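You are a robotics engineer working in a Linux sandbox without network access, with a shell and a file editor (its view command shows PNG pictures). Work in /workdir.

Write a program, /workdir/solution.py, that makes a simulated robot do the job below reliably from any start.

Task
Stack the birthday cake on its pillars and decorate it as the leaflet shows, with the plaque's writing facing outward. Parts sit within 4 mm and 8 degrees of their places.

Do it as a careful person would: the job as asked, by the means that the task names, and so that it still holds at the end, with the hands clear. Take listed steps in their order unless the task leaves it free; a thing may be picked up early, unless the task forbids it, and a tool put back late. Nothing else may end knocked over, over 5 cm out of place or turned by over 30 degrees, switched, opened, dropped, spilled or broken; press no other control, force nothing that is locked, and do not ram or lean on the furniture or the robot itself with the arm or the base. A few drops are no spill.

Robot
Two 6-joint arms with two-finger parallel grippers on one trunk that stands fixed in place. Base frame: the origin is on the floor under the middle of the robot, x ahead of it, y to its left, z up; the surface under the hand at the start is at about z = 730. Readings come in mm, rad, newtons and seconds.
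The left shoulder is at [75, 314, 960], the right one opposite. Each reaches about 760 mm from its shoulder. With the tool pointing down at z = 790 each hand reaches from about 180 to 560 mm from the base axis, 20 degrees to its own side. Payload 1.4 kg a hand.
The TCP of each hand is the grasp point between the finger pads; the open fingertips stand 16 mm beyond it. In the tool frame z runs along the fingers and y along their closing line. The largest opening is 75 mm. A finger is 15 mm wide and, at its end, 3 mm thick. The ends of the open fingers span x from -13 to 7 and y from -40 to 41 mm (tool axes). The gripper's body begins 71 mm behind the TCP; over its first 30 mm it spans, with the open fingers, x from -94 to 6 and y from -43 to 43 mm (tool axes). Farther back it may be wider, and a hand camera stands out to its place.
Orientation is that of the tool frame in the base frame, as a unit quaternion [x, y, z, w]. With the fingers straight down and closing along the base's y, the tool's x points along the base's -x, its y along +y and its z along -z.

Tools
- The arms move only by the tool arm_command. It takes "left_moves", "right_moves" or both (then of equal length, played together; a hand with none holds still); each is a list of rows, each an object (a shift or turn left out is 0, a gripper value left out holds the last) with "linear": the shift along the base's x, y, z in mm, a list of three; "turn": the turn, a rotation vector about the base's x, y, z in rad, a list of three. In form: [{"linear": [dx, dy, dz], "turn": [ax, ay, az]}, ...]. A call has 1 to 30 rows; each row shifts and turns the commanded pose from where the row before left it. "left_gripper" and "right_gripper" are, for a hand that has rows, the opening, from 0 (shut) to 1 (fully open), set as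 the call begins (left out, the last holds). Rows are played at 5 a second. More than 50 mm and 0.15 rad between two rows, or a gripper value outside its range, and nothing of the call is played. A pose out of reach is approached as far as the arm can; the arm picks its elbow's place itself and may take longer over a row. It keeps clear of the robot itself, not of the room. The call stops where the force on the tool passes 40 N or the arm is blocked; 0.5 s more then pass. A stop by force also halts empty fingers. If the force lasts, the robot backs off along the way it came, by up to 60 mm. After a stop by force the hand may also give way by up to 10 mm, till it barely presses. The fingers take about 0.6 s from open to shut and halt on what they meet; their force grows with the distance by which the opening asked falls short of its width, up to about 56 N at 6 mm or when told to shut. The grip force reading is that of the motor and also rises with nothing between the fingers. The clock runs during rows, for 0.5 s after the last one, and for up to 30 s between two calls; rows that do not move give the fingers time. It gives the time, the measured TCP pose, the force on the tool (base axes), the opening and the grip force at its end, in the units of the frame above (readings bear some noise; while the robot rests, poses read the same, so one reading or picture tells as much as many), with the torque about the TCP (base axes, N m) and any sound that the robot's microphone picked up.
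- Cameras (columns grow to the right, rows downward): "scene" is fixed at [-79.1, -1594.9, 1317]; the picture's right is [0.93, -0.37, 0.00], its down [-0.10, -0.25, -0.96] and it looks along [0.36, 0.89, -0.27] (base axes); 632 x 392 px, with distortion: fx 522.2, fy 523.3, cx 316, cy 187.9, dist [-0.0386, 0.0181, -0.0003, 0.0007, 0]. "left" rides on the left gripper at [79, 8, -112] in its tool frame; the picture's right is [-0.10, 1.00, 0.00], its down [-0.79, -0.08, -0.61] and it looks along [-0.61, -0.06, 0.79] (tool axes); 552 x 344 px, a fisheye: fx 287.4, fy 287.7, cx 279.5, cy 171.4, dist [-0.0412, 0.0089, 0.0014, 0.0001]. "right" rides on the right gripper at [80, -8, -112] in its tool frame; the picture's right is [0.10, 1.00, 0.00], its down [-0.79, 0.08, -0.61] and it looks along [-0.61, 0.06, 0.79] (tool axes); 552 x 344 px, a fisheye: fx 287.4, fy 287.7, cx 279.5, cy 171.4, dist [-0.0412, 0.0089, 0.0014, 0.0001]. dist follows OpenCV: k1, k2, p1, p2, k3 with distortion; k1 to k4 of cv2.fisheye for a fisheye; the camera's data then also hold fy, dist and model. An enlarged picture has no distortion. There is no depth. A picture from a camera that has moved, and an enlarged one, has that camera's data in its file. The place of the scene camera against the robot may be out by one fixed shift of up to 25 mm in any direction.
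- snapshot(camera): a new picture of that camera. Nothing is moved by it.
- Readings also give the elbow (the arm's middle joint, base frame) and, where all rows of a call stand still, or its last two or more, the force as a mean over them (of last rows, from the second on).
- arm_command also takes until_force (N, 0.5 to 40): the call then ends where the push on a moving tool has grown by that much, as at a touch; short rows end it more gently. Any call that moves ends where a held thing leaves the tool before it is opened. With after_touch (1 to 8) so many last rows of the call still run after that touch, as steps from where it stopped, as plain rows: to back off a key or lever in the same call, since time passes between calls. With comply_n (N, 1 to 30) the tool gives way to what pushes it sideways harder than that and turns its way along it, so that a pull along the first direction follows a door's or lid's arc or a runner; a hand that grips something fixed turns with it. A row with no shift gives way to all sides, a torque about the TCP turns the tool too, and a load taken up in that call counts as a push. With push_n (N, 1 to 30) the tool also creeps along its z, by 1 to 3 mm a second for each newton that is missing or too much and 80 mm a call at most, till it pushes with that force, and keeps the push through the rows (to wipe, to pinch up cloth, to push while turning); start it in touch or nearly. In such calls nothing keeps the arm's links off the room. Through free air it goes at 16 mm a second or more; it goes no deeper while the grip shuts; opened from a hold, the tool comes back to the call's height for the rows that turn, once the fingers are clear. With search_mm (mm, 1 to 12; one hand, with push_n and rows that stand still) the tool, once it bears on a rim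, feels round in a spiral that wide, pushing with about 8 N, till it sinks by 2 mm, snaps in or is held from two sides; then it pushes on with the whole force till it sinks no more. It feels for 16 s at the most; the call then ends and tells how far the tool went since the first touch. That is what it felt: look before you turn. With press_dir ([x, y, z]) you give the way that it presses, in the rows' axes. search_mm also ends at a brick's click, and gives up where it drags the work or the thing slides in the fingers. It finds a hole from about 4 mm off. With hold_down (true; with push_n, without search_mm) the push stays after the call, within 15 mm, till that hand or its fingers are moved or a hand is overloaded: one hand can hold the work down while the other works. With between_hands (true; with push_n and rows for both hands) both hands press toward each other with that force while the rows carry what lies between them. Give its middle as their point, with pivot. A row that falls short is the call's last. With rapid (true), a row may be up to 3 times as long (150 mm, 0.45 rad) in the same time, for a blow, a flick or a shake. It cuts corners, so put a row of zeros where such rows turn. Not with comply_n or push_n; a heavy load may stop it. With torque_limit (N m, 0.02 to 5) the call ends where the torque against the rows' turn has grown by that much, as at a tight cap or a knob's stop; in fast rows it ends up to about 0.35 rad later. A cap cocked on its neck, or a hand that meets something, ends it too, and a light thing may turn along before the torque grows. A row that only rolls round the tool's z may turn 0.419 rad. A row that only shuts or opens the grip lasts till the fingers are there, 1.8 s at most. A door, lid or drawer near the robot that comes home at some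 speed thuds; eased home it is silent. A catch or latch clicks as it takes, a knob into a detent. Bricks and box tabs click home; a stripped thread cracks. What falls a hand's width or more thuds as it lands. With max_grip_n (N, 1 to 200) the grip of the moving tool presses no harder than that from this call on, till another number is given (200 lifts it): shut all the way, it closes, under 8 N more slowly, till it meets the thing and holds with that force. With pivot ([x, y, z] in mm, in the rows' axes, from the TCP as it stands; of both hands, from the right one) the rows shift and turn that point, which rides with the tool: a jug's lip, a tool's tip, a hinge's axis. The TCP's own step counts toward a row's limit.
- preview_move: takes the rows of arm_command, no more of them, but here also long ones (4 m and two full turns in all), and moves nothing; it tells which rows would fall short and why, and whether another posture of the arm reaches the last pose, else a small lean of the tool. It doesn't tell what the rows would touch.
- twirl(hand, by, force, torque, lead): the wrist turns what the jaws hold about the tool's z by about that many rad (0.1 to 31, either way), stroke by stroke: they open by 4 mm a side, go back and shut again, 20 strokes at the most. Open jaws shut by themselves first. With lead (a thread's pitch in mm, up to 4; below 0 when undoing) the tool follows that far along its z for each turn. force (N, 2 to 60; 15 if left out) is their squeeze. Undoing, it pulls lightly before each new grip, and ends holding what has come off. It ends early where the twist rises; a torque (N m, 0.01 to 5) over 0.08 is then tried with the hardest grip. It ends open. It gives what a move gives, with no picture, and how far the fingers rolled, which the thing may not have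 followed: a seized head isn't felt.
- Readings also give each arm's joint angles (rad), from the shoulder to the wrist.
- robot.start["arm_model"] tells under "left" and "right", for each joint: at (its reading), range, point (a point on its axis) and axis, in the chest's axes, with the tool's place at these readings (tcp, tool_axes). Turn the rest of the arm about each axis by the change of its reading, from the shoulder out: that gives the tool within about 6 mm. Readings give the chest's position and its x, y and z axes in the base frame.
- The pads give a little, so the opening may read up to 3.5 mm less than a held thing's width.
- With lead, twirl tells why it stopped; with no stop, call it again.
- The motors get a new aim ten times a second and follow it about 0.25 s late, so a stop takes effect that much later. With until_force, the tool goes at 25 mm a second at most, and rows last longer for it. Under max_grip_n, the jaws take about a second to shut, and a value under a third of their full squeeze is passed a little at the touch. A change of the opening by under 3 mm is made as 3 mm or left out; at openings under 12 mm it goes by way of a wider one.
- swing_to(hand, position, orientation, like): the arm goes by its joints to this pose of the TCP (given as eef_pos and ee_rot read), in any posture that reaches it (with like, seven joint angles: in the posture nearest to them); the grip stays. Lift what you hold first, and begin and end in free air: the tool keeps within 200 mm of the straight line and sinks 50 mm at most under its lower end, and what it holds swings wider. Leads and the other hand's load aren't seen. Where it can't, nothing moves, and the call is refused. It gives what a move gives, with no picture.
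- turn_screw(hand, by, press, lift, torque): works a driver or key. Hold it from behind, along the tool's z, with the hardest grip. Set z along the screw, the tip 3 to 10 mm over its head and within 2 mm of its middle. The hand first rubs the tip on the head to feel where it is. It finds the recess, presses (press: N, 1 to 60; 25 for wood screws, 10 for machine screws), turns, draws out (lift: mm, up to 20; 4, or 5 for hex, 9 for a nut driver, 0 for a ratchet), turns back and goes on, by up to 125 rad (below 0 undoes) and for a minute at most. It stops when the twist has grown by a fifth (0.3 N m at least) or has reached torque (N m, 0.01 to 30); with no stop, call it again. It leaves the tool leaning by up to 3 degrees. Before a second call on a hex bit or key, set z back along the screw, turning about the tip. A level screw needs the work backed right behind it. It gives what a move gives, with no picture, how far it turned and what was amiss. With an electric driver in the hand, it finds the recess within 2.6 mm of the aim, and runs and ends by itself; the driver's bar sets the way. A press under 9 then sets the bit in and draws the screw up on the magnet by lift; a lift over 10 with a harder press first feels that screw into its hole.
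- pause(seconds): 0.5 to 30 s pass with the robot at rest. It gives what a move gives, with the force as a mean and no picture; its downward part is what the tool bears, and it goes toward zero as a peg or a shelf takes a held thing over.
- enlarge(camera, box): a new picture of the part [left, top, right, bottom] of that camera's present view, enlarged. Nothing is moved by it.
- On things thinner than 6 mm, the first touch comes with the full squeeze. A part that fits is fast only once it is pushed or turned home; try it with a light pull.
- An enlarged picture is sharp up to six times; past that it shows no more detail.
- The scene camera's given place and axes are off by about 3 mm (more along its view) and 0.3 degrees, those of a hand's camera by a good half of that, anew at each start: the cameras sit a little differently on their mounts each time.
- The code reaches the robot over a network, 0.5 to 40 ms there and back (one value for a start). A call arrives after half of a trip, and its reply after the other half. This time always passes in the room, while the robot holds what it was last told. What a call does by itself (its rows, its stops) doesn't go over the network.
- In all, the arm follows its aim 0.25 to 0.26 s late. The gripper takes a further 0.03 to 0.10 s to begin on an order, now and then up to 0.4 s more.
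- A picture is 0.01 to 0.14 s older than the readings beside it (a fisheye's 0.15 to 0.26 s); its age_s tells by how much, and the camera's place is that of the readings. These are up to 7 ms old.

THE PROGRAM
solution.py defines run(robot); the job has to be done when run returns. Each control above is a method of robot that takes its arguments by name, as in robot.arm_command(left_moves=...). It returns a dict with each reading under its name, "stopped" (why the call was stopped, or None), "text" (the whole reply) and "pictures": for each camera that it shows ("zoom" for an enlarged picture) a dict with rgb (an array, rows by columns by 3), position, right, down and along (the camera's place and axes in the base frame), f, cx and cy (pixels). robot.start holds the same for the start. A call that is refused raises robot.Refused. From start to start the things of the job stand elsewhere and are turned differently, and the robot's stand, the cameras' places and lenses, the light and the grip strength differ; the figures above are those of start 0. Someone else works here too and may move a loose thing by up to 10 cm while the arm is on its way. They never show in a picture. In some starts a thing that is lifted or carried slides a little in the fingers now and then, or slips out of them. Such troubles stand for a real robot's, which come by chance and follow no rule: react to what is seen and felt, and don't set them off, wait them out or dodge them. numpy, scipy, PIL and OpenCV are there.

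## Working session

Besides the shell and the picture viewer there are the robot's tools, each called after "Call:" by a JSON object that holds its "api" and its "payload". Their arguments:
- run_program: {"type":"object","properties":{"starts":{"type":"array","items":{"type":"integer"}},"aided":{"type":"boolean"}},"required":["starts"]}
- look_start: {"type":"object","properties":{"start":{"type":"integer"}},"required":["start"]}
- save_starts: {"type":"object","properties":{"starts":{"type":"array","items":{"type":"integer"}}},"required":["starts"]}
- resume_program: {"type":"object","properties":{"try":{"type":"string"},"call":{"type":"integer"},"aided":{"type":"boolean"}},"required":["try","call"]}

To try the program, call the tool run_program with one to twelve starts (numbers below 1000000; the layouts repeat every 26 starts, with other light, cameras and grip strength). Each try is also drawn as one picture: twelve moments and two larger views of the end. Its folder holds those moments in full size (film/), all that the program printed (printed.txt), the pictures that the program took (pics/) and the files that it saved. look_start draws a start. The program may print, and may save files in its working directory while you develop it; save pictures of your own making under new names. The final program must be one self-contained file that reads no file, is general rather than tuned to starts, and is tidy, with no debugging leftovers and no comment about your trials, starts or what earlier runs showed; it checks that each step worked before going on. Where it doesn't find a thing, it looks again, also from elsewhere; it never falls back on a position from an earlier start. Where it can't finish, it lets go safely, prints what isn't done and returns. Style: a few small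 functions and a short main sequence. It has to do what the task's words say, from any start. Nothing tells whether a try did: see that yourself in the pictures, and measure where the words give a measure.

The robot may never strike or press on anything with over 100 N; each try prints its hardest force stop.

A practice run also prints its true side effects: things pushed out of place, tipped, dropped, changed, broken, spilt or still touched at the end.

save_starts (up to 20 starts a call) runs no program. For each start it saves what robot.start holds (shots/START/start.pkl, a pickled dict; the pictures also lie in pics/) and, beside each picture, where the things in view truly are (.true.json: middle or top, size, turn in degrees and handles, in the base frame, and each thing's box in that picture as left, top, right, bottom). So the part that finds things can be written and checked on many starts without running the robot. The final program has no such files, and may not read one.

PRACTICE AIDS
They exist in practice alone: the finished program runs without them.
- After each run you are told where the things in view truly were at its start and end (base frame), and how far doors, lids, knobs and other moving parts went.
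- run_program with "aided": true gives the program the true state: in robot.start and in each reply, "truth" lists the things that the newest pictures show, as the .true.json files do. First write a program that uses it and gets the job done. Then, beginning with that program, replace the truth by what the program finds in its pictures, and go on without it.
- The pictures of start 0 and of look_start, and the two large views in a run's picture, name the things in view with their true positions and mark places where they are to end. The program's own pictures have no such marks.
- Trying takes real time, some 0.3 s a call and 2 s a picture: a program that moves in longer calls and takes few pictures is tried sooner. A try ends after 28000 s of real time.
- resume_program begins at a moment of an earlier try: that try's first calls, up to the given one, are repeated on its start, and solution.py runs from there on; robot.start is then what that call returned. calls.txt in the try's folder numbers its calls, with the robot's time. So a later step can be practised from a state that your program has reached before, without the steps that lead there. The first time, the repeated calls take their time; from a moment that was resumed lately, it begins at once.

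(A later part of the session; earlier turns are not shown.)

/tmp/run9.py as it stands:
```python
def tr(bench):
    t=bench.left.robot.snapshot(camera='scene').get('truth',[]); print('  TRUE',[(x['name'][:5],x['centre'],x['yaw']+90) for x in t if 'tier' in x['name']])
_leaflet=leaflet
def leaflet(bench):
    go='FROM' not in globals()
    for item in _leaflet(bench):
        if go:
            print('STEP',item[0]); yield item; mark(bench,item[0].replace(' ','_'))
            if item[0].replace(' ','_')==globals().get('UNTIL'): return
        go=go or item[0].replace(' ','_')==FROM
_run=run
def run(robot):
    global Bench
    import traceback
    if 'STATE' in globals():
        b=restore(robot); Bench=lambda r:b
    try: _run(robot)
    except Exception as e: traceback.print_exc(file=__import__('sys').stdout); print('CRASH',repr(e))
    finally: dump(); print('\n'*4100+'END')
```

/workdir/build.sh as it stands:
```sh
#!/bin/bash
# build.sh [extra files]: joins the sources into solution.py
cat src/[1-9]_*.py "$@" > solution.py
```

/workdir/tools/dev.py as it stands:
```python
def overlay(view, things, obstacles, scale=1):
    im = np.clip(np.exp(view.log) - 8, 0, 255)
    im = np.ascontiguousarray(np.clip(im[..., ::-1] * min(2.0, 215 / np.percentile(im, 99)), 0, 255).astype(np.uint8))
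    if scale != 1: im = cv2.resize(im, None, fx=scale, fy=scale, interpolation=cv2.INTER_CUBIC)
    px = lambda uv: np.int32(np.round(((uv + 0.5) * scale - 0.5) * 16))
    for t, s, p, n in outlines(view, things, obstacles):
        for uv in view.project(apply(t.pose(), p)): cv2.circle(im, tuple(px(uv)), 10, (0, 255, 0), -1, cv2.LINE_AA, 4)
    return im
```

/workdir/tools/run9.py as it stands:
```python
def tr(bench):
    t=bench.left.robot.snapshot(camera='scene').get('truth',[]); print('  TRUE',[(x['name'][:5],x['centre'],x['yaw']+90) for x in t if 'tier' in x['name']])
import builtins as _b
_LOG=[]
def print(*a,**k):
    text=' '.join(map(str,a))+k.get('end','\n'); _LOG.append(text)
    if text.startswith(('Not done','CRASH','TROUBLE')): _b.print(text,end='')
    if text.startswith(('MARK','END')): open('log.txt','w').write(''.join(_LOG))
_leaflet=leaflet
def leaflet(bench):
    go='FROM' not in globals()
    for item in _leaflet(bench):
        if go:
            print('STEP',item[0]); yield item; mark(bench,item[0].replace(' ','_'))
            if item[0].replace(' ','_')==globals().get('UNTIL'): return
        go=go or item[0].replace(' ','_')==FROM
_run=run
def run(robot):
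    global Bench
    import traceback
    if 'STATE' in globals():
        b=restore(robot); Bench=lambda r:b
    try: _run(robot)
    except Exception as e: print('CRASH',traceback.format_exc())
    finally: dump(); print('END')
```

```bash
cd /workdir; python3 - <<'E'
import glob,cv2,numpy as np
rows=[]
for d,which in (('052_start131',5),('053_start136',5),('053_start137',5),('053_start155',5),('053_start155',6)):
    pics=sorted(glob.glob(f'runs/{d}/pics/*.png'),key=lambda f:int(f.split('/')[-1].split('_')[0]))[3:]
    whole=[i for i,f in enumerate(pics) if 'zoom' not in f]; k=whole[which]; row=[]
    for f in pics[k-4:k+2]:
        im=cv2.imread(f); im=cv2.resize(np.clip(im*min(2.2,225/max(1,np.percentile(im,99))),0,255).astype(np.uint8),(320,320),interpolation=cv2.INTER_AREA)
        cv2.putText(im,d[-3:]+' '+f.split('/')[-1][:-4],(2,14),0,0.55,(0,255,255),1); row.append(im)
    rows.append(np.hstack(row))
cv2.imwrite('/tmp/m.png',np.vstack(rows))
E
```

```text
(no output)
```

View /tmp/m.png

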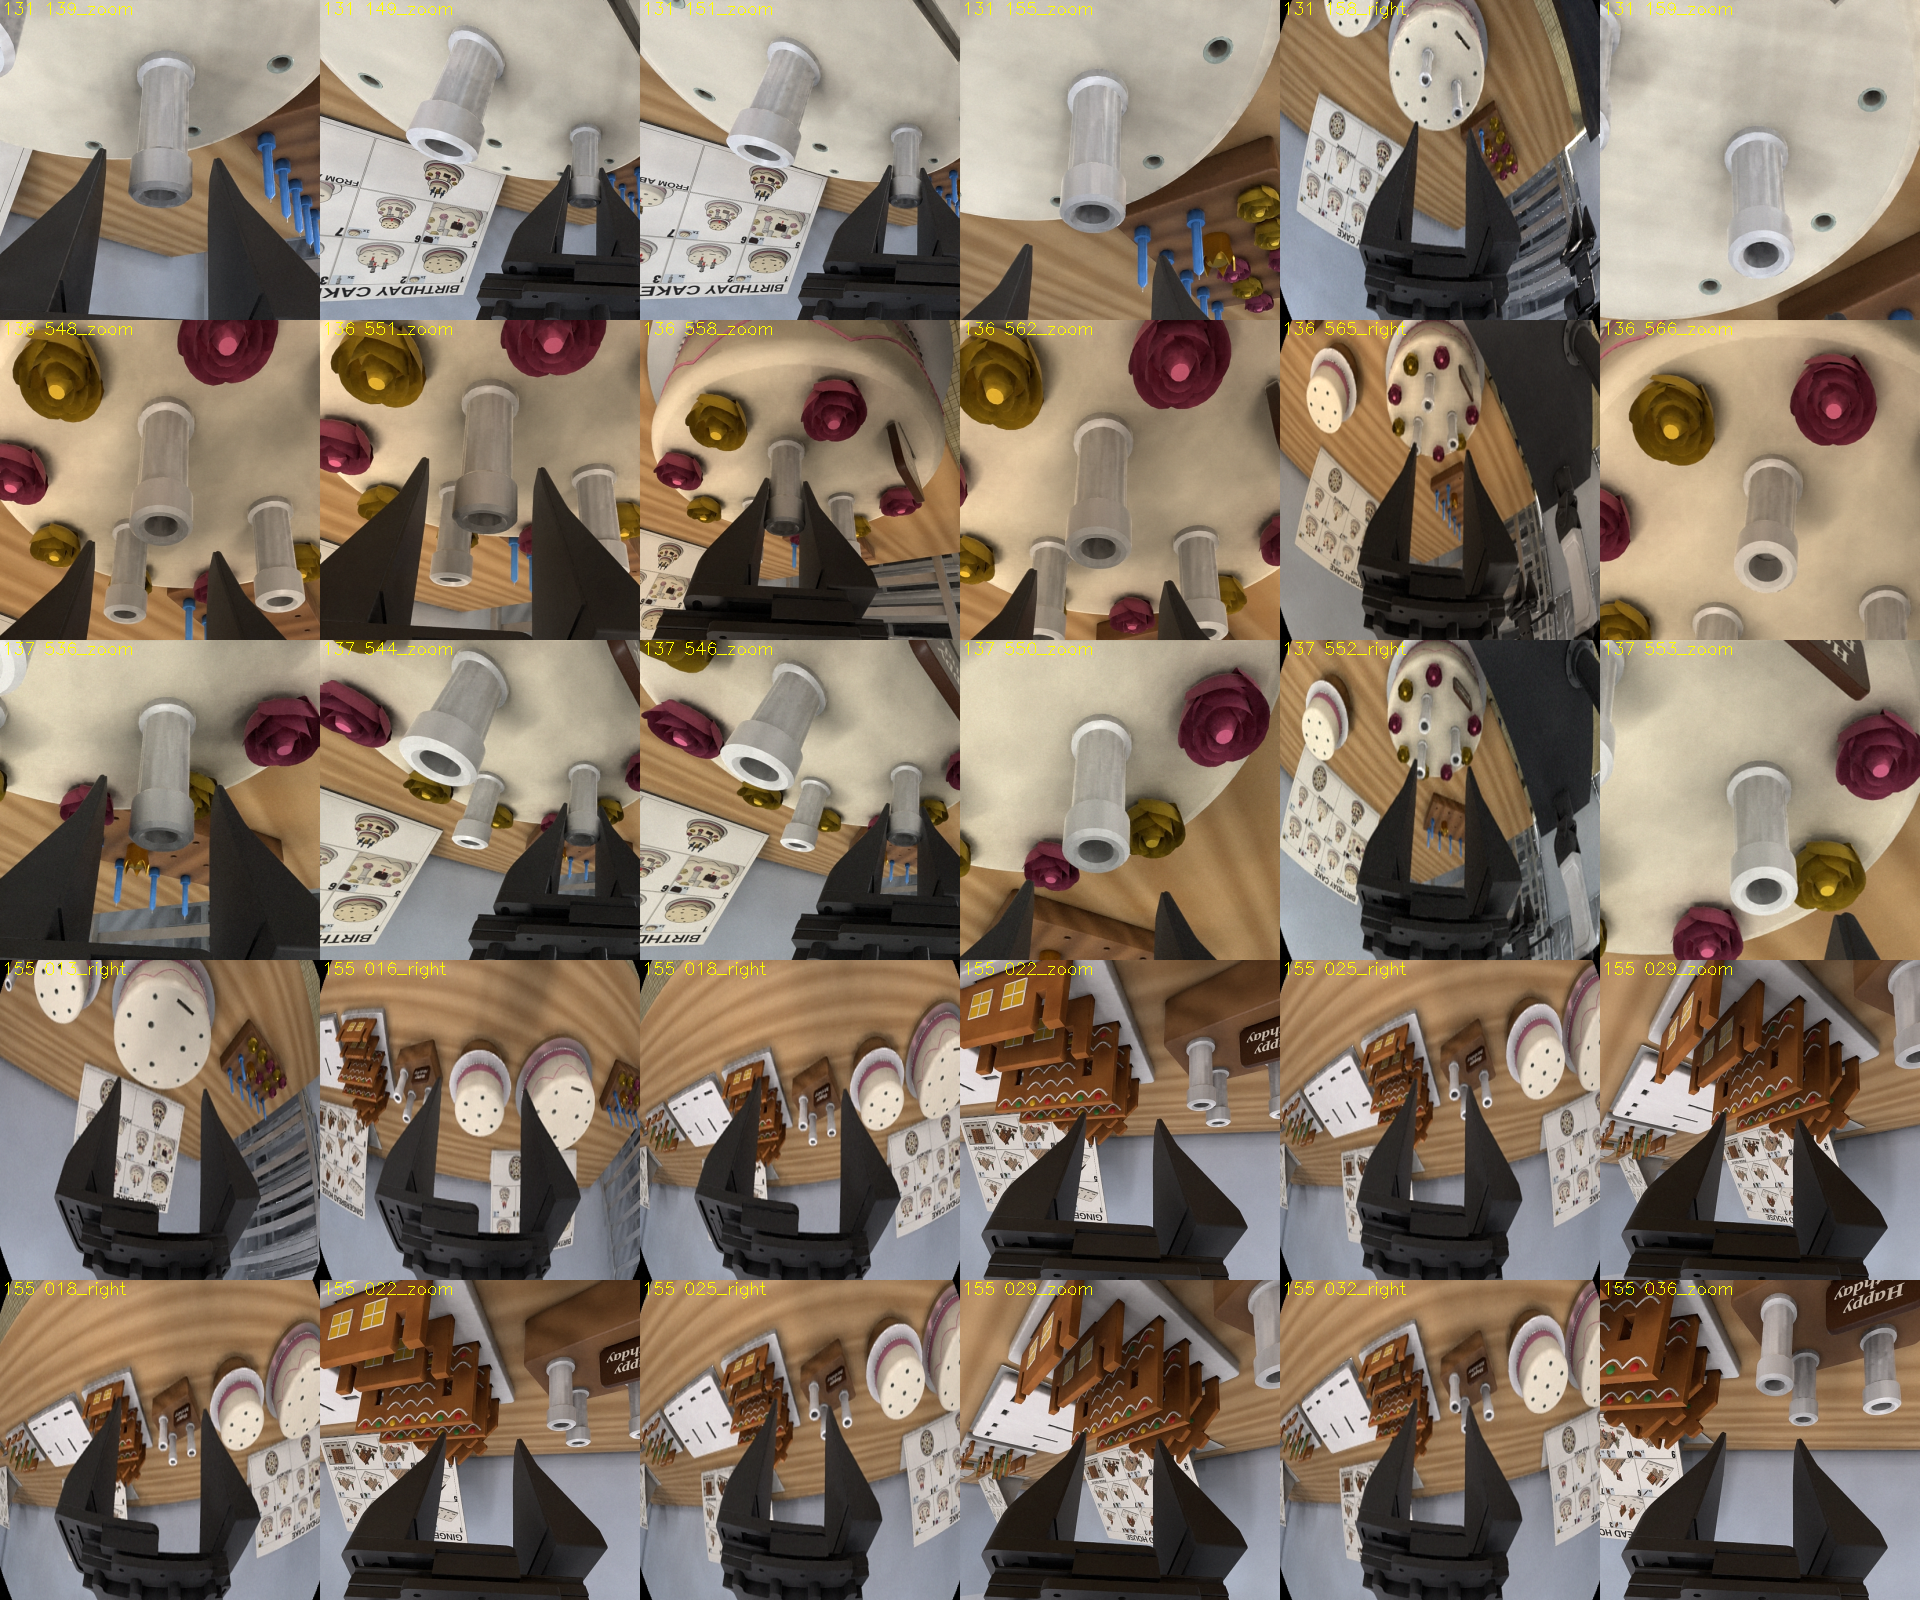

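```bash
cd /workdir; cp solution.py /tmp/solution_052.py; cp -r src /tmp/src_052; echo "UNTIL='finding_the_things'" > /tmp/until.py; ./build.sh tools/dev.py tools/log.py tools/run9.py /tmp/until.py; tail -2 solution.py
```

```text
    finally: dump(); print('END')
UNTIL='finding_the_things'
```

Call:
{"api": "run_program", "payload": {"starts": [155,129,181,207,151,148,122,100], "aided": true}}

```text
start 155: the program ran to its end; ended at 43 s after 15 calls; force stops 0; side effects: none; picture: runs/054_start155/film.png
truly, at the start (base frame, mm): large cake tier middle [601.0, 6.0, 775.0], turned -87.0 degrees; small cake tier middle [603.0, -249.0, 807.0], turned -90.0 degrees; pink sugar rose middle [434.0, 435.0, 760.0], turned -82.0 degrees; yellow sugar rose middle [441.0, 384.0, 760.0], turned -82.0 degrees; pink sugar rose middle [449.0, 333.0, 760.0], turned -82.0 degrees; yellow sugar rose middle [456.0, 281.0, 760.0], turned -82.0 degrees; yellow sugar rose middle [464.0, 230.0, 760.0], turned -82.0 degrees; pink sugar rose middle [484.0, 443.0, 760.0], turned -82.0 degrees; yellow sugar rose middle [492.0, 391.0, 760.0], turned -82.0 degrees; pink sugar rose middle [499.0, 340.0, 760.0], turned -82.0 degrees; gold crown middle [507.0, 288.0, 765.0], turned -82.0 degrees; blue candle middle [514.0, 237.0, 782.0], turned -82.0 degrees; blue candle middle [535.0, 450.0, 782.0], turned -82.0 degrees; blue candle middle [542.0, 399.0, 782.0], turned -82.0 degrees; blue candle middle [550.0, 347.0, 782.0], turned -82.0 degrees; blue candle middle [557.0, 296.0, 782.0], turned -82.0 degrees
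truly, at the end (base frame, mm): large cake tier middle [601.0, 6.0, 775.0], turned -87.0 degrees; small cake tier middle [603.0, -249.0, 807.0], turned -90.0 degrees; pink sugar rose middle [434.0, 435.0, 760.0], turned -82.0 degrees; yellow sugar rose middle [441.0, 384.0, 760.0], turned -82.0 degrees; pink sugar rose middle [449.0, 333.0, 760.0], turned -82.0 degrees; yellow sugar rose middle [456.0, 281.0, 760.0], turned -82.0 degrees; yellow sugar rose middle [464.0, 230.0, 760.0], turned -82.0 degrees; pink sugar rose middle [484.0, 443.0, 760.0], turned -82.0 degrees; yellow sugar rose middle [492.0, 391.0, 760.0], turned -82.0 degrees; pink sugar rose middle [499.0, 340.0, 760.0], turned -82.0 degrees; gold crown middle [507.0, 288.0, 765.0], turned -82.0 degrees; blue candle middle [514.0, 237.0, 782.0], turned -82.0 degrees; blue candle middle [535.0, 450.0, 782.0], turned -82.0 degrees; blue candle middle [542.0, 399.0, 782.0], turned -82.0 degrees; blue candle middle [550.0, 347.0, 782.0], turned -82.0 degrees; blue candle middle [557.0, 296.0, 782.0], turned -82.0 degrees

start 129: the program ran to its end; ended at 42 s after 15 calls; force stops 0; side effects: none; picture: runs/054_start129/film.png
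truly, at the start (base frame, mm): large cake tier middle [601.0, 6.0, 775.0], turned -87.0 degrees; small cake tier middle [603.0, -249.0, 807.0], turned -90.0 degrees; pink sugar rose middle [434.0, 435.0, 760.0], turned -82.0 degrees; yellow sugar rose middle [441.0, 384.0, 760.0], turned -82.0 degrees; pink sugar rose middle [449.0, 333.0, 760.0], turned -82.0 degrees; yellow sugar rose middle [456.0, 281.0, 760.0], turned -82.0 degrees; yellow sugar rose middle [464.0, 230.0, 760.0], turned -82.0 degrees; pink sugar rose middle [484.0, 443.0, 760.0], turned -82.0 degrees; yellow sugar rose middle [492.0, 391.0, 760.0], turned -82.0 degrees; pink sugar rose middle [499.0, 340.0, 760.0], turned -82.0 degrees; gold crown middle [507.0, 288.0, 765.0], turned -82.0 degrees; blue candle middle [514.0, 237.0, 782.0], turned -82.0 degrees; blue candle middle [535.0, 450.0, 782.0], turned -82.0 degrees; blue candle middle [542.0, 399.0, 782.0], turned -82.0 degrees; blue candle middle [550.0, 347.0, 782.0], turned -82.0 degrees; blue candle middle [557.0, 296.0, 782.0], turned -82.0 degrees
truly, at the end (base frame, mm): large cake tier middle [601.0, 6.0, 775.0], turned -87.0 degrees; small cake tier middle [603.0, -249.0, 807.0], turned -90.0 degrees; pink sugar rose middle [434.0, 435.0, 760.0], turned -82.0 degrees; yellow sugar rose middle [441.0, 384.0, 760.0], turned -82.0 degrees; pink sugar rose middle [449.0, 333.0, 760.0], turned -82.0 degrees; yellow sugar rose middle [456.0, 281.0, 760.0], turned -82.0 degrees; yellow sugar rose middle [464.0, 230.0, 760.0], turned -82.0 degrees; pink sugar rose middle [484.0, 443.0, 760.0], turned -82.0 degrees; yellow sugar rose middle [492.0, 391.0, 760.0], turned -82.0 degrees; pink sugar rose middle [499.0, 340.0, 760.0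], turned -82.0 degrees; gold crown middle [507.0, 288.0, 765.0], turned -82.0 degrees; blue candle middle [514.0, 237.0, 782.0], turned -82.0 degrees; blue candle middle [535.0, 450.0, 782.0], turned -82.0 degrees; blue candle middle [542.0, 399.0, 782.0], turned -82.0 degrees; blue candle middle [550.0, 347.0, 782.0], turned -82.0 degrees; blue candle middle [557.0, 296.0, 782.0], turned -82.0 degrees

start 181: the program ran to its end; ended at 67 s after 24 calls; force stops 0; side effects: none; picture: runs/054_start181/film.png
truly, at the start (base frame, mm): large cake tier middle [601.0, 6.0, 775.0], turned -87.0 degrees; small cake tier middle [603.0, -249.0, 807.0], turned -90.0 degrees; pink sugar rose middle [434.0, 435.0, 760.0], turned -82.0 degrees; yellow sugar rose middle [441.0, 384.0, 760.0], turned -82.0 degrees; pink sugar rose middle [449.0, 333.0, 760.0], turned -82.0 degrees; yellow sugar rose middle [456.0, 281.0, 760.0], turned -82.0 degrees; yellow sugar rose middle [464.0, 230.0, 760.0], turned -82.0 degrees; pink sugar rose middle [484.0, 443.0, 760.0], turned -82.0 degrees; yellow sugar rose middle [492.0, 391.0, 760.0], turned -82.0 degrees; pink sugar rose middle [499.0, 340.0, 760.0], turned -82.0 degrees; gold crown middle [507.0, 288.0, 765.0], turned -82.0 degrees; blue candle middle [514.0, 237.0, 782.0], turned -82.0 degrees; blue candle middle [535.0, 450.0, 782.0], turned -82.0 degrees; blue candle middle [542.0, 399.0, 782.0], turned -82.0 degrees; blue candle middle [550.0, 347.0, 782.0], turned -82.0 degrees; blue candle middle [557.0, 296.0, 782.0], turned -82.0 degrees
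truly, at the end (base frame, mm): large cake tier middle [601.0, 6.0, 775.0], turned -87.0 degrees; small cake tier middle [603.0, -249.0, 807.0], turned -90.0 degrees; pink sugar rose middle [434.0, 435.0, 760.0], turned -82.0 degrees; yellow sugar rose middle [441.0, 384.0, 760.0], turned -82.0 degrees; pink sugar rose middle [449.0, 333.0, 760.0], turned -82.0 degrees; yellow sugar rose middle [456.0, 281.0, 760.0], turned -82.0 degrees; yellow sugar rose middle [464.0, 230.0, 760.0], turned -82.0 degrees; pink sugar rose middle [484.0, 443.0, 760.0], turned -82.0 degrees; yellow sugar rose middle [492.0, 391.0, 760.0], turned -82.0 degrees; pink sugar rose middle [499.0, 340.0, 760.0], turned -82.0 degrees; gold crown middle [507.0, 288.0, 765.0], turned -82.0 degrees; blue candle middle [514.0, 237.0, 782.0], turned -82.0 degrees; blue candle middle [535.0, 450.0, 782.0], turned -82.0 degrees; blue candle middle [542.0, 399.0, 782.0], turned -82.0 degrees; blue candle middle [550.0, 347.0, 782.0], turned -82.0 degrees; blue candle middle [557.0, 296.0, 782.0], turned -82.0 degrees

start 207: the program ran to its end; ended at 41 s after 15 calls; force stops 0; side effects: none; picture: runs/054_start207/film.png
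truly, at the start (base frame, mm): large cake tier middle [601.0, 6.0, 775.0], turned -87.0 degrees; small cake tier middle [603.0, -249.0, 807.0], turned -90.0 degrees; pink sugar rose middle [434.0, 435.0, 760.0], turned -82.0 degrees; yellow sugar rose middle [441.0, 384.0, 760.0], turned -82.0 degrees; pink sugar rose middle [449.0, 333.0, 760.0], turned -82.0 degrees; yellow sugar rose middle [456.0, 281.0, 760.0], turned -82.0 degrees; yellow sugar rose middle [464.0, 230.0, 760.0], turned -82.0 degrees; pink sugar rose middle [484.0, 443.0, 760.0], turned -82.0 degrees; yellow sugar rose middle [492.0, 391.0, 760.0], turned -82.0 degrees; pink sugar rose middle [499.0, 340.0, 760.0], turned -82.0 degrees; gold crown middle [507.0, 288.0, 765.0], turned -82.0 degrees; blue candle middle [514.0, 237.0, 782.0], turned -82.0 degrees; blue candle middle [535.0, 450.0, 782.0], turned -82.0 degrees; blue candle middle [542.0, 399.0, 782.0], turned -82.0 degrees; blue candle middle [550.0, 347.0, 782.0], turned -82.0 degrees; blue candle middle [557.0, 296.0, 782.0], turned -82.0 degrees
truly, at the end (base frame, mm): large cake tier middle [601.0, 6.0, 775.0], turned -87.0 degrees; small cake tier middle [603.0, -249.0, 807.0], turned -90.0 degrees; pink sugar rose middle [434.0, 435.0, 760.0], turned -82.0 degrees; yellow sugar rose middle [441.0, 384.0, 760.0], turned -82.0 degrees; pink sugar rose middle [449.0, 333.0, 760.0], turned -82.0 degrees; yellow sugar rose middle [456.0, 281.0, 760.0], turned -82.0 degrees; yellow sugar rose middle [464.0, 230.0, 760.0], turned -82.0 degrees; pink sugar rose middle [484.0, 443.0, 760.0], turned -82.0 degrees; yellow sugar rose middle [492.0, 391.0, 760.0], turned -82.0 degrees; pink sugar rose middle [499.0, 340.0, 760.0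], turned -82.0 degrees; gold crown middle [507.0, 288.0, 765.0], turned -82.0 degrees; blue candle middle [514.0, 237.0, 782.0], turned -82.0 degrees; blue candle middle [542.0, 399.0, 782.0], turned -82.0 degrees; blue candle middle [550.0, 347.0, 782.0], turned -82.0 degrees; blue candle middle [557.0, 296.0, 782.0], turned -82.0 degrees; blue candle middle [565.0, 244.0, 782.0], turned -82.0 degrees

start 151: the program ran to its end; ended at 42 s after 15 calls; force stops 0; side effects: none; picture: runs/054_start151/film.png
truly, at the start (base frame, mm): large cake tier middle [613.0, 25.0, 775.0], turned -90.0 degrees; small cake tier middle [561.0, -234.0, 807.0], turned -86.0 degrees; pink sugar rose middle [457.0, 440.0, 760.0], turned -110.0 degrees; yellow sugar rose middle [439.0, 391.0, 760.0], turned -110.0 degrees; pink sugar rose middle [421.0, 342.0, 760.0], turned -110.0 degrees; yellow sugar rose middle [403.0, 294.0, 760.0], turned -110.0 degrees; yellow sugar rose middle [385.0, 245.0, 760.0], turned -110.0 degrees; pink sugar rose middle [505.0, 422.0, 760.0], turned -110.0 degrees; yellow sugar rose middle [487.0, 374.0, 760.0], turned -110.0 degrees; pink sugar rose middle [469.0, 325.0, 760.0], turned -110.0 degrees; gold crown middle [451.0, 276.0, 765.0], turned -110.0 degrees; blue candle middle [433.0, 227.0, 782.0], turned -110.0 degrees; blue candle middle [553.0, 405.0, 782.0], turned -110.0 degrees; blue candle middle [535.0, 356.0, 782.0], turned -110.0 degrees; blue candle middle [517.0, 307.0, 782.0], turned -110.0 degrees; blue candle middle [499.0, 258.0, 782.0], turned -110.0 degrees
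truly, at the end (base frame, mm): large cake tier middle [613.0, 25.0, 775.0], turned -90.0 degrees; small cake tier middle [561.0, -234.0, 807.0], turned -86.0 degrees; pink sugar rose middle [457.0, 440.0, 760.0], turned -110.0 degrees; yellow sugar rose middle [439.0, 391.0, 760.0], turned -110.0 degrees; pink sugar rose middle [421.0, 342.0, 760.0], turned -110.0 degrees; yellow sugar rose middle [403.0, 294.0, 760.0], turned -110.0 degrees; yellow sugar rose middle [385.0, 245.0, 760.0], turned -110.0 degrees; pink sugar rose middle [505.0, 422.0, 760.0], turned -110.0 degrees; yellow sugar rose middle [487.0, 374.0, 760.0], turned -110.0 degrees; pink sugar rose middle [469.0, 325.0, 760.0], turned -110.0 degrees; gold crown middle [451.0, 276.0, 765.0], turned -110.0 degrees; blue candle middle [433.0, 227.0, 782.0], turned -110.0 degrees; blue candle middle [553.0, 405.0, 782.0], turned -110.0 degrees; blue candle middle [535.0, 356.0, 782.0], turned -110.0 degrees; blue candle middle [517.0, 307.0, 782.0], turned -110.0 degrees; blue candle middle [499.0, 258.0, 782.0], turned -110.0 degrees

start 148: the program ran to its end; ended at 41 s after 15 calls; force stops 0; side effects: none; picture: runs/054_start148/film.png
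truly, at the start (base frame, mm): large cake tier middle [586.0, -26.0, 775.0], turned -87.0 degrees; small cake tier middle [416.0, -292.0, 807.0], turned -94.0 degrees; pink sugar rose middle [398.0, 382.0, 760.0], turned -67.0 degrees; yellow sugar rose middle [418.0, 334.0, 760.0], turned -67.0 degrees; pink sugar rose middle [439.0, 287.0, 760.0], turned -67.0 degrees; yellow sugar rose middle [459.0, 239.0, 760.0], turned -67.0 degrees; yellow sugar rose middle [480.0, 191.0, 760.0], turned -67.0 degrees; pink sugar rose middle [444.0, 402.0, 760.0], turned -67.0 degrees; yellow sugar rose middle [465.0, 354.0, 760.0], turned -67.0 degrees; pink sugar rose middle [485.0, 307.0, 760.0], turned -67.0 degrees; gold crown middle [506.0, 259.0, 765.0], turned -67.0 degrees; blue candle middle [526.0, 211.0, 782.0], turned -67.0 degrees; blue candle middle [491.0, 422.0, 782.0], turned -67.0 degrees; blue candle middle [512.0, 375.0, 782.0], turned -67.0 degrees; blue candle middle [532.0, 327.0, 782.0], turned -67.0 degrees; blue candle middle [553.0, 279.0, 782.0], turned -67.0 degrees
truly, at the end (base frame, mm): large cake tier middle [586.0, -26.0, 775.0], turned -87.0 degrees; small cake tier middle [416.0, -292.0, 807.0], turned -94.0 degrees; pink sugar rose middle [398.0, 382.0, 760.0], turned -67.0 degrees; yellow sugar rose middle [418.0, 334.0, 760.0], turned -67.0 degrees; pink sugar rose middle [439.0, 287.0, 760.0], turned -67.0 degrees; yellow sugar rose middle [459.0, 239.0, 760.0], turned -67.0 degrees; yellow sugar rose middle [480.0, 191.0, 760.0], turned -67.0 degrees; pink sugar rose middle [444.0, 402.0, 760.0], turned -67.0 degrees; yellow sugar rose middle [465.0, 354.0, 760.0], turned -67.0 degrees; pink sugar rose middle [485.0, 307.0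, 760.0], turned -67.0 degrees; gold crown middle [506.0, 259.0, 765.0], turned -67.0 degrees; blue candle middle [526.0, 211.0, 782.0], turned -67.0 degrees; blue candle middle [491.0, 422.0, 782.0], turned -67.0 degrees; blue candle middle [512.0, 375.0, 782.0], turned -67.0 degrees; blue candle middle [532.0, 327.0, 782.0], turned -67.0 degrees; blue candle middle [553.0, 279.0, 782.0], turned -67.0 degrees

start 122: the program ran to its end; ended at 49 s after 18 calls; force stops 0; side effects: none; picture: runs/054_start122/film.png
truly, at the start (base frame, mm): large cake tier middle [586.0, -26.0, 775.0], turned -87.0 degrees; small cake tier middle [416.0, -292.0, 807.0], turned -94.0 degrees; pink sugar rose middle [398.0, 382.0, 760.0], turned -67.0 degrees; yellow sugar rose middle [418.0, 334.0, 760.0], turned -67.0 degrees; pink sugar rose middle [439.0, 287.0, 760.0], turned -67.0 degrees; yellow sugar rose middle [459.0, 239.0, 760.0], turned -67.0 degrees; yellow sugar rose middle [480.0, 191.0, 760.0], turned -67.0 degrees; pink sugar rose middle [444.0, 402.0, 760.0], turned -67.0 degrees; yellow sugar rose middle [465.0, 354.0, 760.0], turned -67.0 degrees; pink sugar rose middle [485.0, 307.0, 760.0], turned -67.0 degrees; gold crown middle [506.0, 259.0, 765.0], turned -67.0 degrees; blue candle middle [526.0, 211.0, 782.0], turned -67.0 degrees; blue candle middle [491.0, 422.0, 782.0], turned -67.0 degrees; blue candle middle [512.0, 375.0, 782.0], turned -67.0 degrees; blue candle middle [532.0, 327.0, 782.0], turned -67.0 degrees; blue candle middle [553.0, 279.0, 782.0], turned -67.0 degrees
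truly, at the end (base frame, mm): large cake tier middle [586.0, -26.0, 775.0], turned -87.0 degrees; small cake tier middle [416.0, -292.0, 807.0], turned -94.0 degrees; pink sugar rose middle [398.0, 382.0, 760.0], turned -67.0 degrees; yellow sugar rose middle [418.0, 334.0, 760.0], turned -67.0 degrees; pink sugar rose middle [439.0, 287.0, 760.0], turned -67.0 degrees; yellow sugar rose middle [459.0, 239.0, 760.0], turned -67.0 degrees; yellow sugar rose middle [480.0, 191.0, 760.0], turned -67.0 degrees; pink sugar rose middle [444.0, 402.0, 760.0], turned -67.0 degrees; yellow sugar rose middle [465.0, 354.0, 760.0], turned -67.0 degrees; pink sugar rose middle [485.0, 307.0, 760.0], turned -67.0 degrees; gold crown middle [506.0, 259.0, 765.0], turned -67.0 degrees; blue candle middle [526.0, 211.0, 782.0], turned -67.0 degrees; blue candle middle [491.0, 422.0, 782.0], turned -67.0 degrees; blue candle middle [512.0, 375.0, 782.0], turned -67.0 degrees; blue candle middle [532.0, 327.0, 782.0], turned -67.0 degrees; blue candle middle [553.0, 279.0, 782.0], turned -67.0 degrees

start 100: the program ran to its end; ended at 61 s after 21 calls; force stops 0; side effects: none; picture: runs/054_start100/film.png
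truly, at the start (base frame, mm): large cake tier middle [646.0, 15.0, 775.0], turned -85.0 degrees; small cake tier middle [511.0, -252.0, 807.0], turned -90.0 degrees; pink sugar rose middle [435.0, 418.0, 760.0], turned -88.0 degrees; yellow sugar rose middle [437.0, 366.0, 760.0], turned -88.0 degrees; pink sugar rose middle [439.0, 314.0, 760.0], turned -88.0 degrees; yellow sugar rose middle [441.0, 262.0, 760.0], turned -88.0 degrees; yellow sugar rose middle [443.0, 210.0, 760.0], turned -88.0 degrees; pink sugar rose middle [486.0, 420.0, 760.0], turned -88.0 degrees; yellow sugar rose middle [488.0, 368.0, 760.0], turned -88.0 degrees; pink sugar rose middle [490.0, 316.0, 760.0], turned -88.0 degrees; gold crown middle [492.0, 264.0, 765.0], turned -88.0 degrees; blue candle middle [494.0, 212.0, 782.0], turned -88.0 degrees; blue candle middle [537.0, 421.0, 782.0], turned -88.0 degrees; blue candle middle [539.0, 370.0, 782.0], turned -88.0 degrees; blue candle middle [541.0, 318.0, 782.0], turned -88.0 degrees; blue candle middle [543.0, 266.0, 782.0], turned -88.0 degrees
truly, at the end (base frame, mm): large cake tier middle [646.0, 15.0, 775.0], turned -85.0 degrees; small cake tier middle [511.0, -252.0, 807.0], turned -90.0 degrees; pink sugar rose middle [435.0, 418.0, 760.0], turned -88.0 degrees; yellow sugar rose middle [437.0, 366.0, 760.0], turned -88.0 degrees; pink sugar rose middle [439.0, 314.0, 760.0], turned -88.0 degrees; yellow sugar rose middle [441.0, 262.0, 760.0], turned -88.0 degrees; yellow sugar rose middle [443.0, 210.0, 760.0], turned -88.0 degrees; pink sugar rose middle [486.0, 420.0, 760.0], turned -88.0 degrees; yellow sugar rose middle [488.0, 368.0, 760.0], turned -88.0 degrees; pink sugar rose middle [490.0, 316.0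, 760.0], turned -88.0 degrees; gold crown middle [492.0, 264.0, 765.0], turned -88.0 degrees; blue candle middle [494.0, 212.0, 782.0], turned -88.0 degrees; blue candle middle [537.0, 421.0, 782.0], turned -88.0 degrees; blue candle middle [539.0, 370.0, 782.0], turned -88.0 degrees; blue candle middle [541.0, 318.0, 782.0], turned -88.0 degrees; blue candle middle [543.0, 266.0, 782.0], turned -88.0 degrees
```

```bash
cd /workdir; cp /tmp/solution_052.py /workdir/solution.py; wc -l solution.py; cat src/6_parts.py
```

```text
1692 solution.py


# ---------------------------------------------------------------- placing parts

def rate(arm, room, pose, rise, sight):
    """How good a tool pose is, from `rise` above it down to it: by its clearance, view and joint angles."""
    q = arm.posture(raised(pose, rise))
    path = None if q is None else arm.line([pose], 25, q)
    if path is None:
        return -np.inf
    eye, spots = apply(pose, EYE), sight + np.outer([0, 12, 24], UP)
    blind = sum(hidden(eye, spots, room.things, margin=margin).sum() for margin in (2.0, 7.0))
    stretched = max(0, 1 - min(q[2], path[-1][2])) + max(0, q[3] - 1.25)
    twisted = abs(path[-1][5]) + 2 * abs(path[-1][4] - np.pi / 2)
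    gap = room.along([q] + path, 12.0)
    return min(gap, 4 * gap - 9) - blind - 20 * stretched - twisted


def choose(bench, arm, part, place, along=()):
    """The hand's pitch and its azimuths for taking the part, unless it has it, and for having it at the place.

    Where things go `along` with the part, the hand keeps its azimuth.
    """
    hold, best = HOLDS[part.name], (-np.inf,)
    rise = max(hold.pin, headroom(part)) + 25
    ends, pitches = [(place, Clearance(bench, arm, hold.opening, but=[part, *along]))], hold.pitches
    if part.parent is arm:
        pitches = [np.degrees(np.arctan2(-part.local()[0, 2], -part.local()[2, 2]))]
    else:
        ends.insert(0, (part.pose(), Clearance(bench, arm, hold.opening, but=[part])))
    azimuths = [[bearing(T[:3, 0])] if part is bench.plaque else arm.azimuth((place if along else T)[:3, 3]) + np.arange(-75, 76, 15)
                for T, _ in ends]
    for rank, pitch in enumerate(pitches):
        scores = np.array([[rate(arm, room, frame(T[:3, 3] + UP * hold.height, pointing(azimuth, pitch)), rise, T[:3, 3] + UP * 4)
                            for azimuth in angles] for (T, room), angles in zip(ends, azimuths)])
        first, last = [scores.min(0).argmax()] * 2 if along else scores.argmax(1)[[0, -1]]
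        best = max(best, (min(scores[0, first], scores[-1, last]) - 0.4 * rank, pitch, azimuths[0][first], azimuths[-1][last]))
        if best[0] > 7:
            break
    print('  choose', part.name, np.round(best, 1))  # dev
    if best[0] < -6:
        raise Unreachable(f"there is no way to bring the {part.name} to its place")
    return best[1:]


def headroom(part):
    """How far the hand has to rise from its hold for the fingertips to clear the part."""
    return max(solid.points[:, 2].max() for solid in part.solids) - HOLDS[part.name].height + 22


def gripped(arm, part):
    return abs(arm.width - HOLDS[part.name].width) < 4


def grasp(bench, arm, part, azimuth, pitch):
    """Shut the fingers on a standing part; from then on the part belongs to the hand."""
    hold = HOLDS[part.name]
    pose = lambda height: frame(apply(part.pose(), UP * hold.height) + UP * height, pointing(azimuth, pitch))
    arm.grip(hold.opening)
    approach(bench, arm, part, pose(headroom(part) + 25))
    for height, aim, step, tries in ((headroom(part), headroom(part), 10, 1), (4, 0, 8, 4)):
        arm.move(pose(height), step=step)
        fits = watch(bench, arm, part, pose(0)[:3, 3], 55)
        print(' fit', round(fits.get(part, 0), 2), end='')  # dev
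        if fits.get(part, 0) < 0.3:
            raise Trouble(f"the {part.name} is not to be seen")
        arm.settle(pose(aim), tries=tries)
    print('  grasp err', difference(arm.pose(), pose(0))[:3], end='')  # dev
    arm.grip(0, hold.force)
    arm.grip(0, hold.force)
    print(' width', arm.width, 'cam', bench.belief.x[arm.camera.index][:3])  # dev
    if not gripped(arm, part):
        arm.grip(hold.opening)
        raise Trouble(f"the {part.name} is not in the fingers")
    on_tool = inv(arm.pose()) @ part.pose() @ frame(R=turned(azimuth - bearing(part.pose()[:3, 0])))
    on_tool[1, 3] -= apply(on_tool, UP * hold.height)[1]
    slacken(part.put(arm, on_tool, [0] * 6), GRASPED)


def draw_out(arm, part):
    start, pin = arm.pose(), HOLDS[part.name].pin
    arm.move(raised(start, pin + 4), step=4, learn=False)
    arm.move(raised(start, pin + 25), step=12)


def refit(bench, view, part):
    """Fit the held part in a picture; it may have slid or swung between the pads."""
    belief, obstacles, base, start = bench.belief, bench.obstacles(), part.base, part.local()
    pivot, state = apply(start, UP * HOLDS[part.name].height), belief.save()
    slacken(part, BUMPED)
    guesses = [(track(view, [part], obstacles, belief.save()).get(part, 0) + 0.12, base, belief.save())]
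    for angle in (0, 0.25, -0.25, 0.5, -0.5):
        belief.restore(state)
        slacken(part.put(view.arm, frame(pivot, rot([0, angle, 0])) @ frame(-pivot) @ start, [0] * 6), SLID)
        prior = belief.save()
        match(view, [part], obstacles, prior, 12)
        guesses.append((track(view, [part], obstacles, prior).get(part, 0), part.base, belief.save()))
    fit, part.base, state = max(guesses, key=lambda guess: guess[0])
    belief.restore(state)
    print('  refit', np.round([100 * g[0] for g in guesses]), difference(part.local(), start) * [1, 1, 1, 57, 57, 57])  # dev
    if fit < 0.35:
        raise Trouble(f"the {part.name} is not to be seen in the fingers")


class Insertion:
    """A held part on its way into a hole."""

    def __init__(self, bench, arm, part, support, seat, azimuth):
        self.bench, self.arm, self.part, self.support, self.seat, self.azimuth = bench, arm, part, support, seat, azimuth
        self.pin, self.felt = HOLDS[part.name].pin, np.zeros(3)

    def hole(self):
        return apply(self.support.pose(), self.seat)

    def on_tool(self):
        """The part's pose in the tool frame: as it is seen, shifted by what has been felt."""
        return frame(self.felt) @ self.part.local()

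    def tip(self):
        return apply(self.on_tool(), -UP * self.pin)

    def miss(self):
        return apply(self.arm.pose(), self.tip()) - self.hole()

    def pose(self, height, way=UP):
        """The tool pose that has the part upright with the pin's tip so high over the hole."""
        azimuth = bearing(self.support.pose()[:3, 0]) if self.part is self.bench.plaque else self.azimuth
        return frame(self.hole() + way * height + UP * self.pin, turned(azimuth)) @ inv(self.on_tool())

    def sight(self, doubt=0):
        root_of(self.support).loosen([0.4, 0.4, 0, 0, 0, 0])
        fits = watch(self.bench, self.arm, self.support, self.hole() + UP * 12, 62, doubt)
        print(' fits', round(fits.get(self.part, 0), 2), round(fits.get(self.support, 0), 2), end='')  # dev
        if fits.pop(self.part, 1) < 0.3 or fits.get(self.support, 1) < 0.2 or np.mean(list(fits.values()) or 1) < 0.35:
            raise Trouble(f"the {self.part.name} or its hole is not where it should be")

    def line_up(self):
        """Hover over the hole until the pictures agree, then dip the tip into it."""
        arm, slant = self.arm, self.arm.slant(self.hole())
        arm.move(self.pose(9, slant), step=8)
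        for _ in range(4):
            self.sight()
            before = self.miss()
            print('   hover', (before - slant * before[2])[:2], round(before[2], 1), end='')  # dev
            arm.settle(self.pose(np.clip(before[2], 4, 8), slant), self.tip())
            print(' ->', (self.miss() - slant * self.miss()[2])[:2], round(self.miss()[2], 1))  # dev
            if norm(self.miss() - before) < 2.5:
                break
        arm.nudge(self.pose(-3, slant), self.tip(), learn=False)

    def lower(self, depth, force, step):
        self.arm.haul(self.arm.pose(), self.pose(-depth), self.tip(), -force * UP, step)

    def enter(self):
        """Press lightly, and tell whether the pin has sunk in."""
        print('   in', self.miss(), end='')  # dev
        self.lower(10, 1.5, 3)
        print(self.miss(), end='')  # dev
        if self.miss()[2] > -6.5:
            self.arm.shake()
            print(' shaken', self.miss(), end='')  # dev
        self.bench.belief.loosen(self.arm.drift, 0.7 * self.arm.DRIFT)
        slacken(self.part, BUMPED)
        self.sight(doubt=6)
        print(' seen', self.miss(), np.degrees(self.part.pose()[:2, 2]), end='')  # dev
        return -self.miss()[2] > min(5, self.pin / 3) and norm(self.miss()[:2]) < 6.5

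    def push_home(self):
        self.lower(self.pin, 2, 4)
        print('   down', self.miss() + UP * self.pin, end='')  # dev
        for _ in range(3):
            self.lower(self.pin, 5, 5)
            print('   pushed', self.miss() + UP * self.pin, self.arm.load(self.tip()))  # dev
            if self.miss()[2] + self.pin < 3.5 + norm(self.felt) and norm(self.miss()[:2]) < 9:
                return True
            self.arm.shake()
        return False

    def back_off(self):
        """Lift the pin. Where it has met the surface, that tells its distance better than a picture can."""
        height, sight = self.miss()[2], self.tip() - EYE
        if height > -8:
            self.felt = self.felt - sight * np.clip(0.8 * (height + 0.5), -3, 3) / (self.arm.pose()[2, :3] @ sight)
        print('\n  MISSED', round(height, 1), self.felt)  # dev
        self.arm.move(raised(self.arm.pose(), 8 - min(height, 0)), step=4, learn=False)


def let_go(bench, arm, part, support, seat):
    """Open the fingers, lift the hand off and see that the part sits in its place."""
    arm.relax()
    arm.grip(HOLDS[part.name].opening)
    spin = bearing((inv(support.pose()) @ part.pose())[:3, 0]) * (part is not bench.plaque)
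    part.put(support, frame(seat, turned(spin)), [0.3, 0.3, 1.5, 0.025, 0.025, 0.02])
    arm.move(raised(arm.pose(), headroom(part) + 8), step=8)
    fits = watch(bench, arm, part, apply(part.pose(), UP * 15), 60)
    print('  left', round(fits.get(part, 0), 2), bench.belief.x[part.index][:3], np.degrees(bench.belief.x[part.index][3:]))  # dev
    if fits.get(part, 0) < 0.35:
        find(bench, arm, root_of(part))
        if watch(bench, arm, part, apply(part.pose(), UP * 15), 60).get(part, 1) < 0.3:
            part.put(None, part.pose(), LOST)
            raise Hopeless(f"the {part.name} does not sit in its place")


def set_in(bench, arm, part, support, seat, azimuth):
    insertion = Insertion(bench, arm, part, support, seat, azimuth)
    for _ in range(4):
        refit(bench, approach(bench, arm, support, insertion.pose(25)), part)
        insertion.line_up()
        if insertion.enter() and insertion.push_home():
            return let_go(bench, arm, part, support, seat)
        insertion.back_off()
    raise Trouble(f"the {part.name} does not go into its hole")


def transfer(bench, arm, name, support, seat):
    """Fill the seat with the part in the hand, or else with the nearest free one of that name that gives no trouble."""
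    if any(thing.parent is support and norm(thing.base[:3, 3] - seat) < 1 for thing in bench.things):
        return
    free = bench.held(arm) or [thing for thing in bench.things if thing.name == name and thing.parent in (bench.block, bench.tray)]
    if not free:
        raise Hopeless(f"no {name} is left")
    park(bench, bench.other(arm))
    part = min(free, key=lambda thing: (bench.tries[thing] // 3, norm(thing.pose()[:3, 3] - arm.points[0])))
    pitch, taking, setting = choose(bench, arm, part, support.pose() @ frame(seat))
    if part.parent is not arm:
        bench.tries[part] += 1
        grasp(bench, arm, part, taking, pitch)
        draw_out(arm, part)
    set_in(bench, arm, part, support, seat, setting)


def put_back(bench, arm):
    """Return the part in the hand, if there is one, to where it came from."""
    for part in bench.held(arm):
        holder, seat = bench.homes[part]
        set_in(bench, arm, part, holder, seat, choose(bench, arm, part, holder.pose() @ frame(seat))[2])


def withdraw(bench, arm):
    """Lift the hand clear after a mishap. A part that has left its fingers is looked for where it came from."""
    for part in bench.held(arm):
        if not gripped(arm, part):
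            part.put(bench.homes[part][0], frame(bench.homes[part][1]), SEATED)
    room = Clearance(bench, arm, load=bench.held(arm))
    with contextlib.suppress(Trouble):
        for _ in range(6):
            if room.at(arm.q) < 10:
                arm.move(raised(arm.pose(), 15), step=4, learn=False)
```

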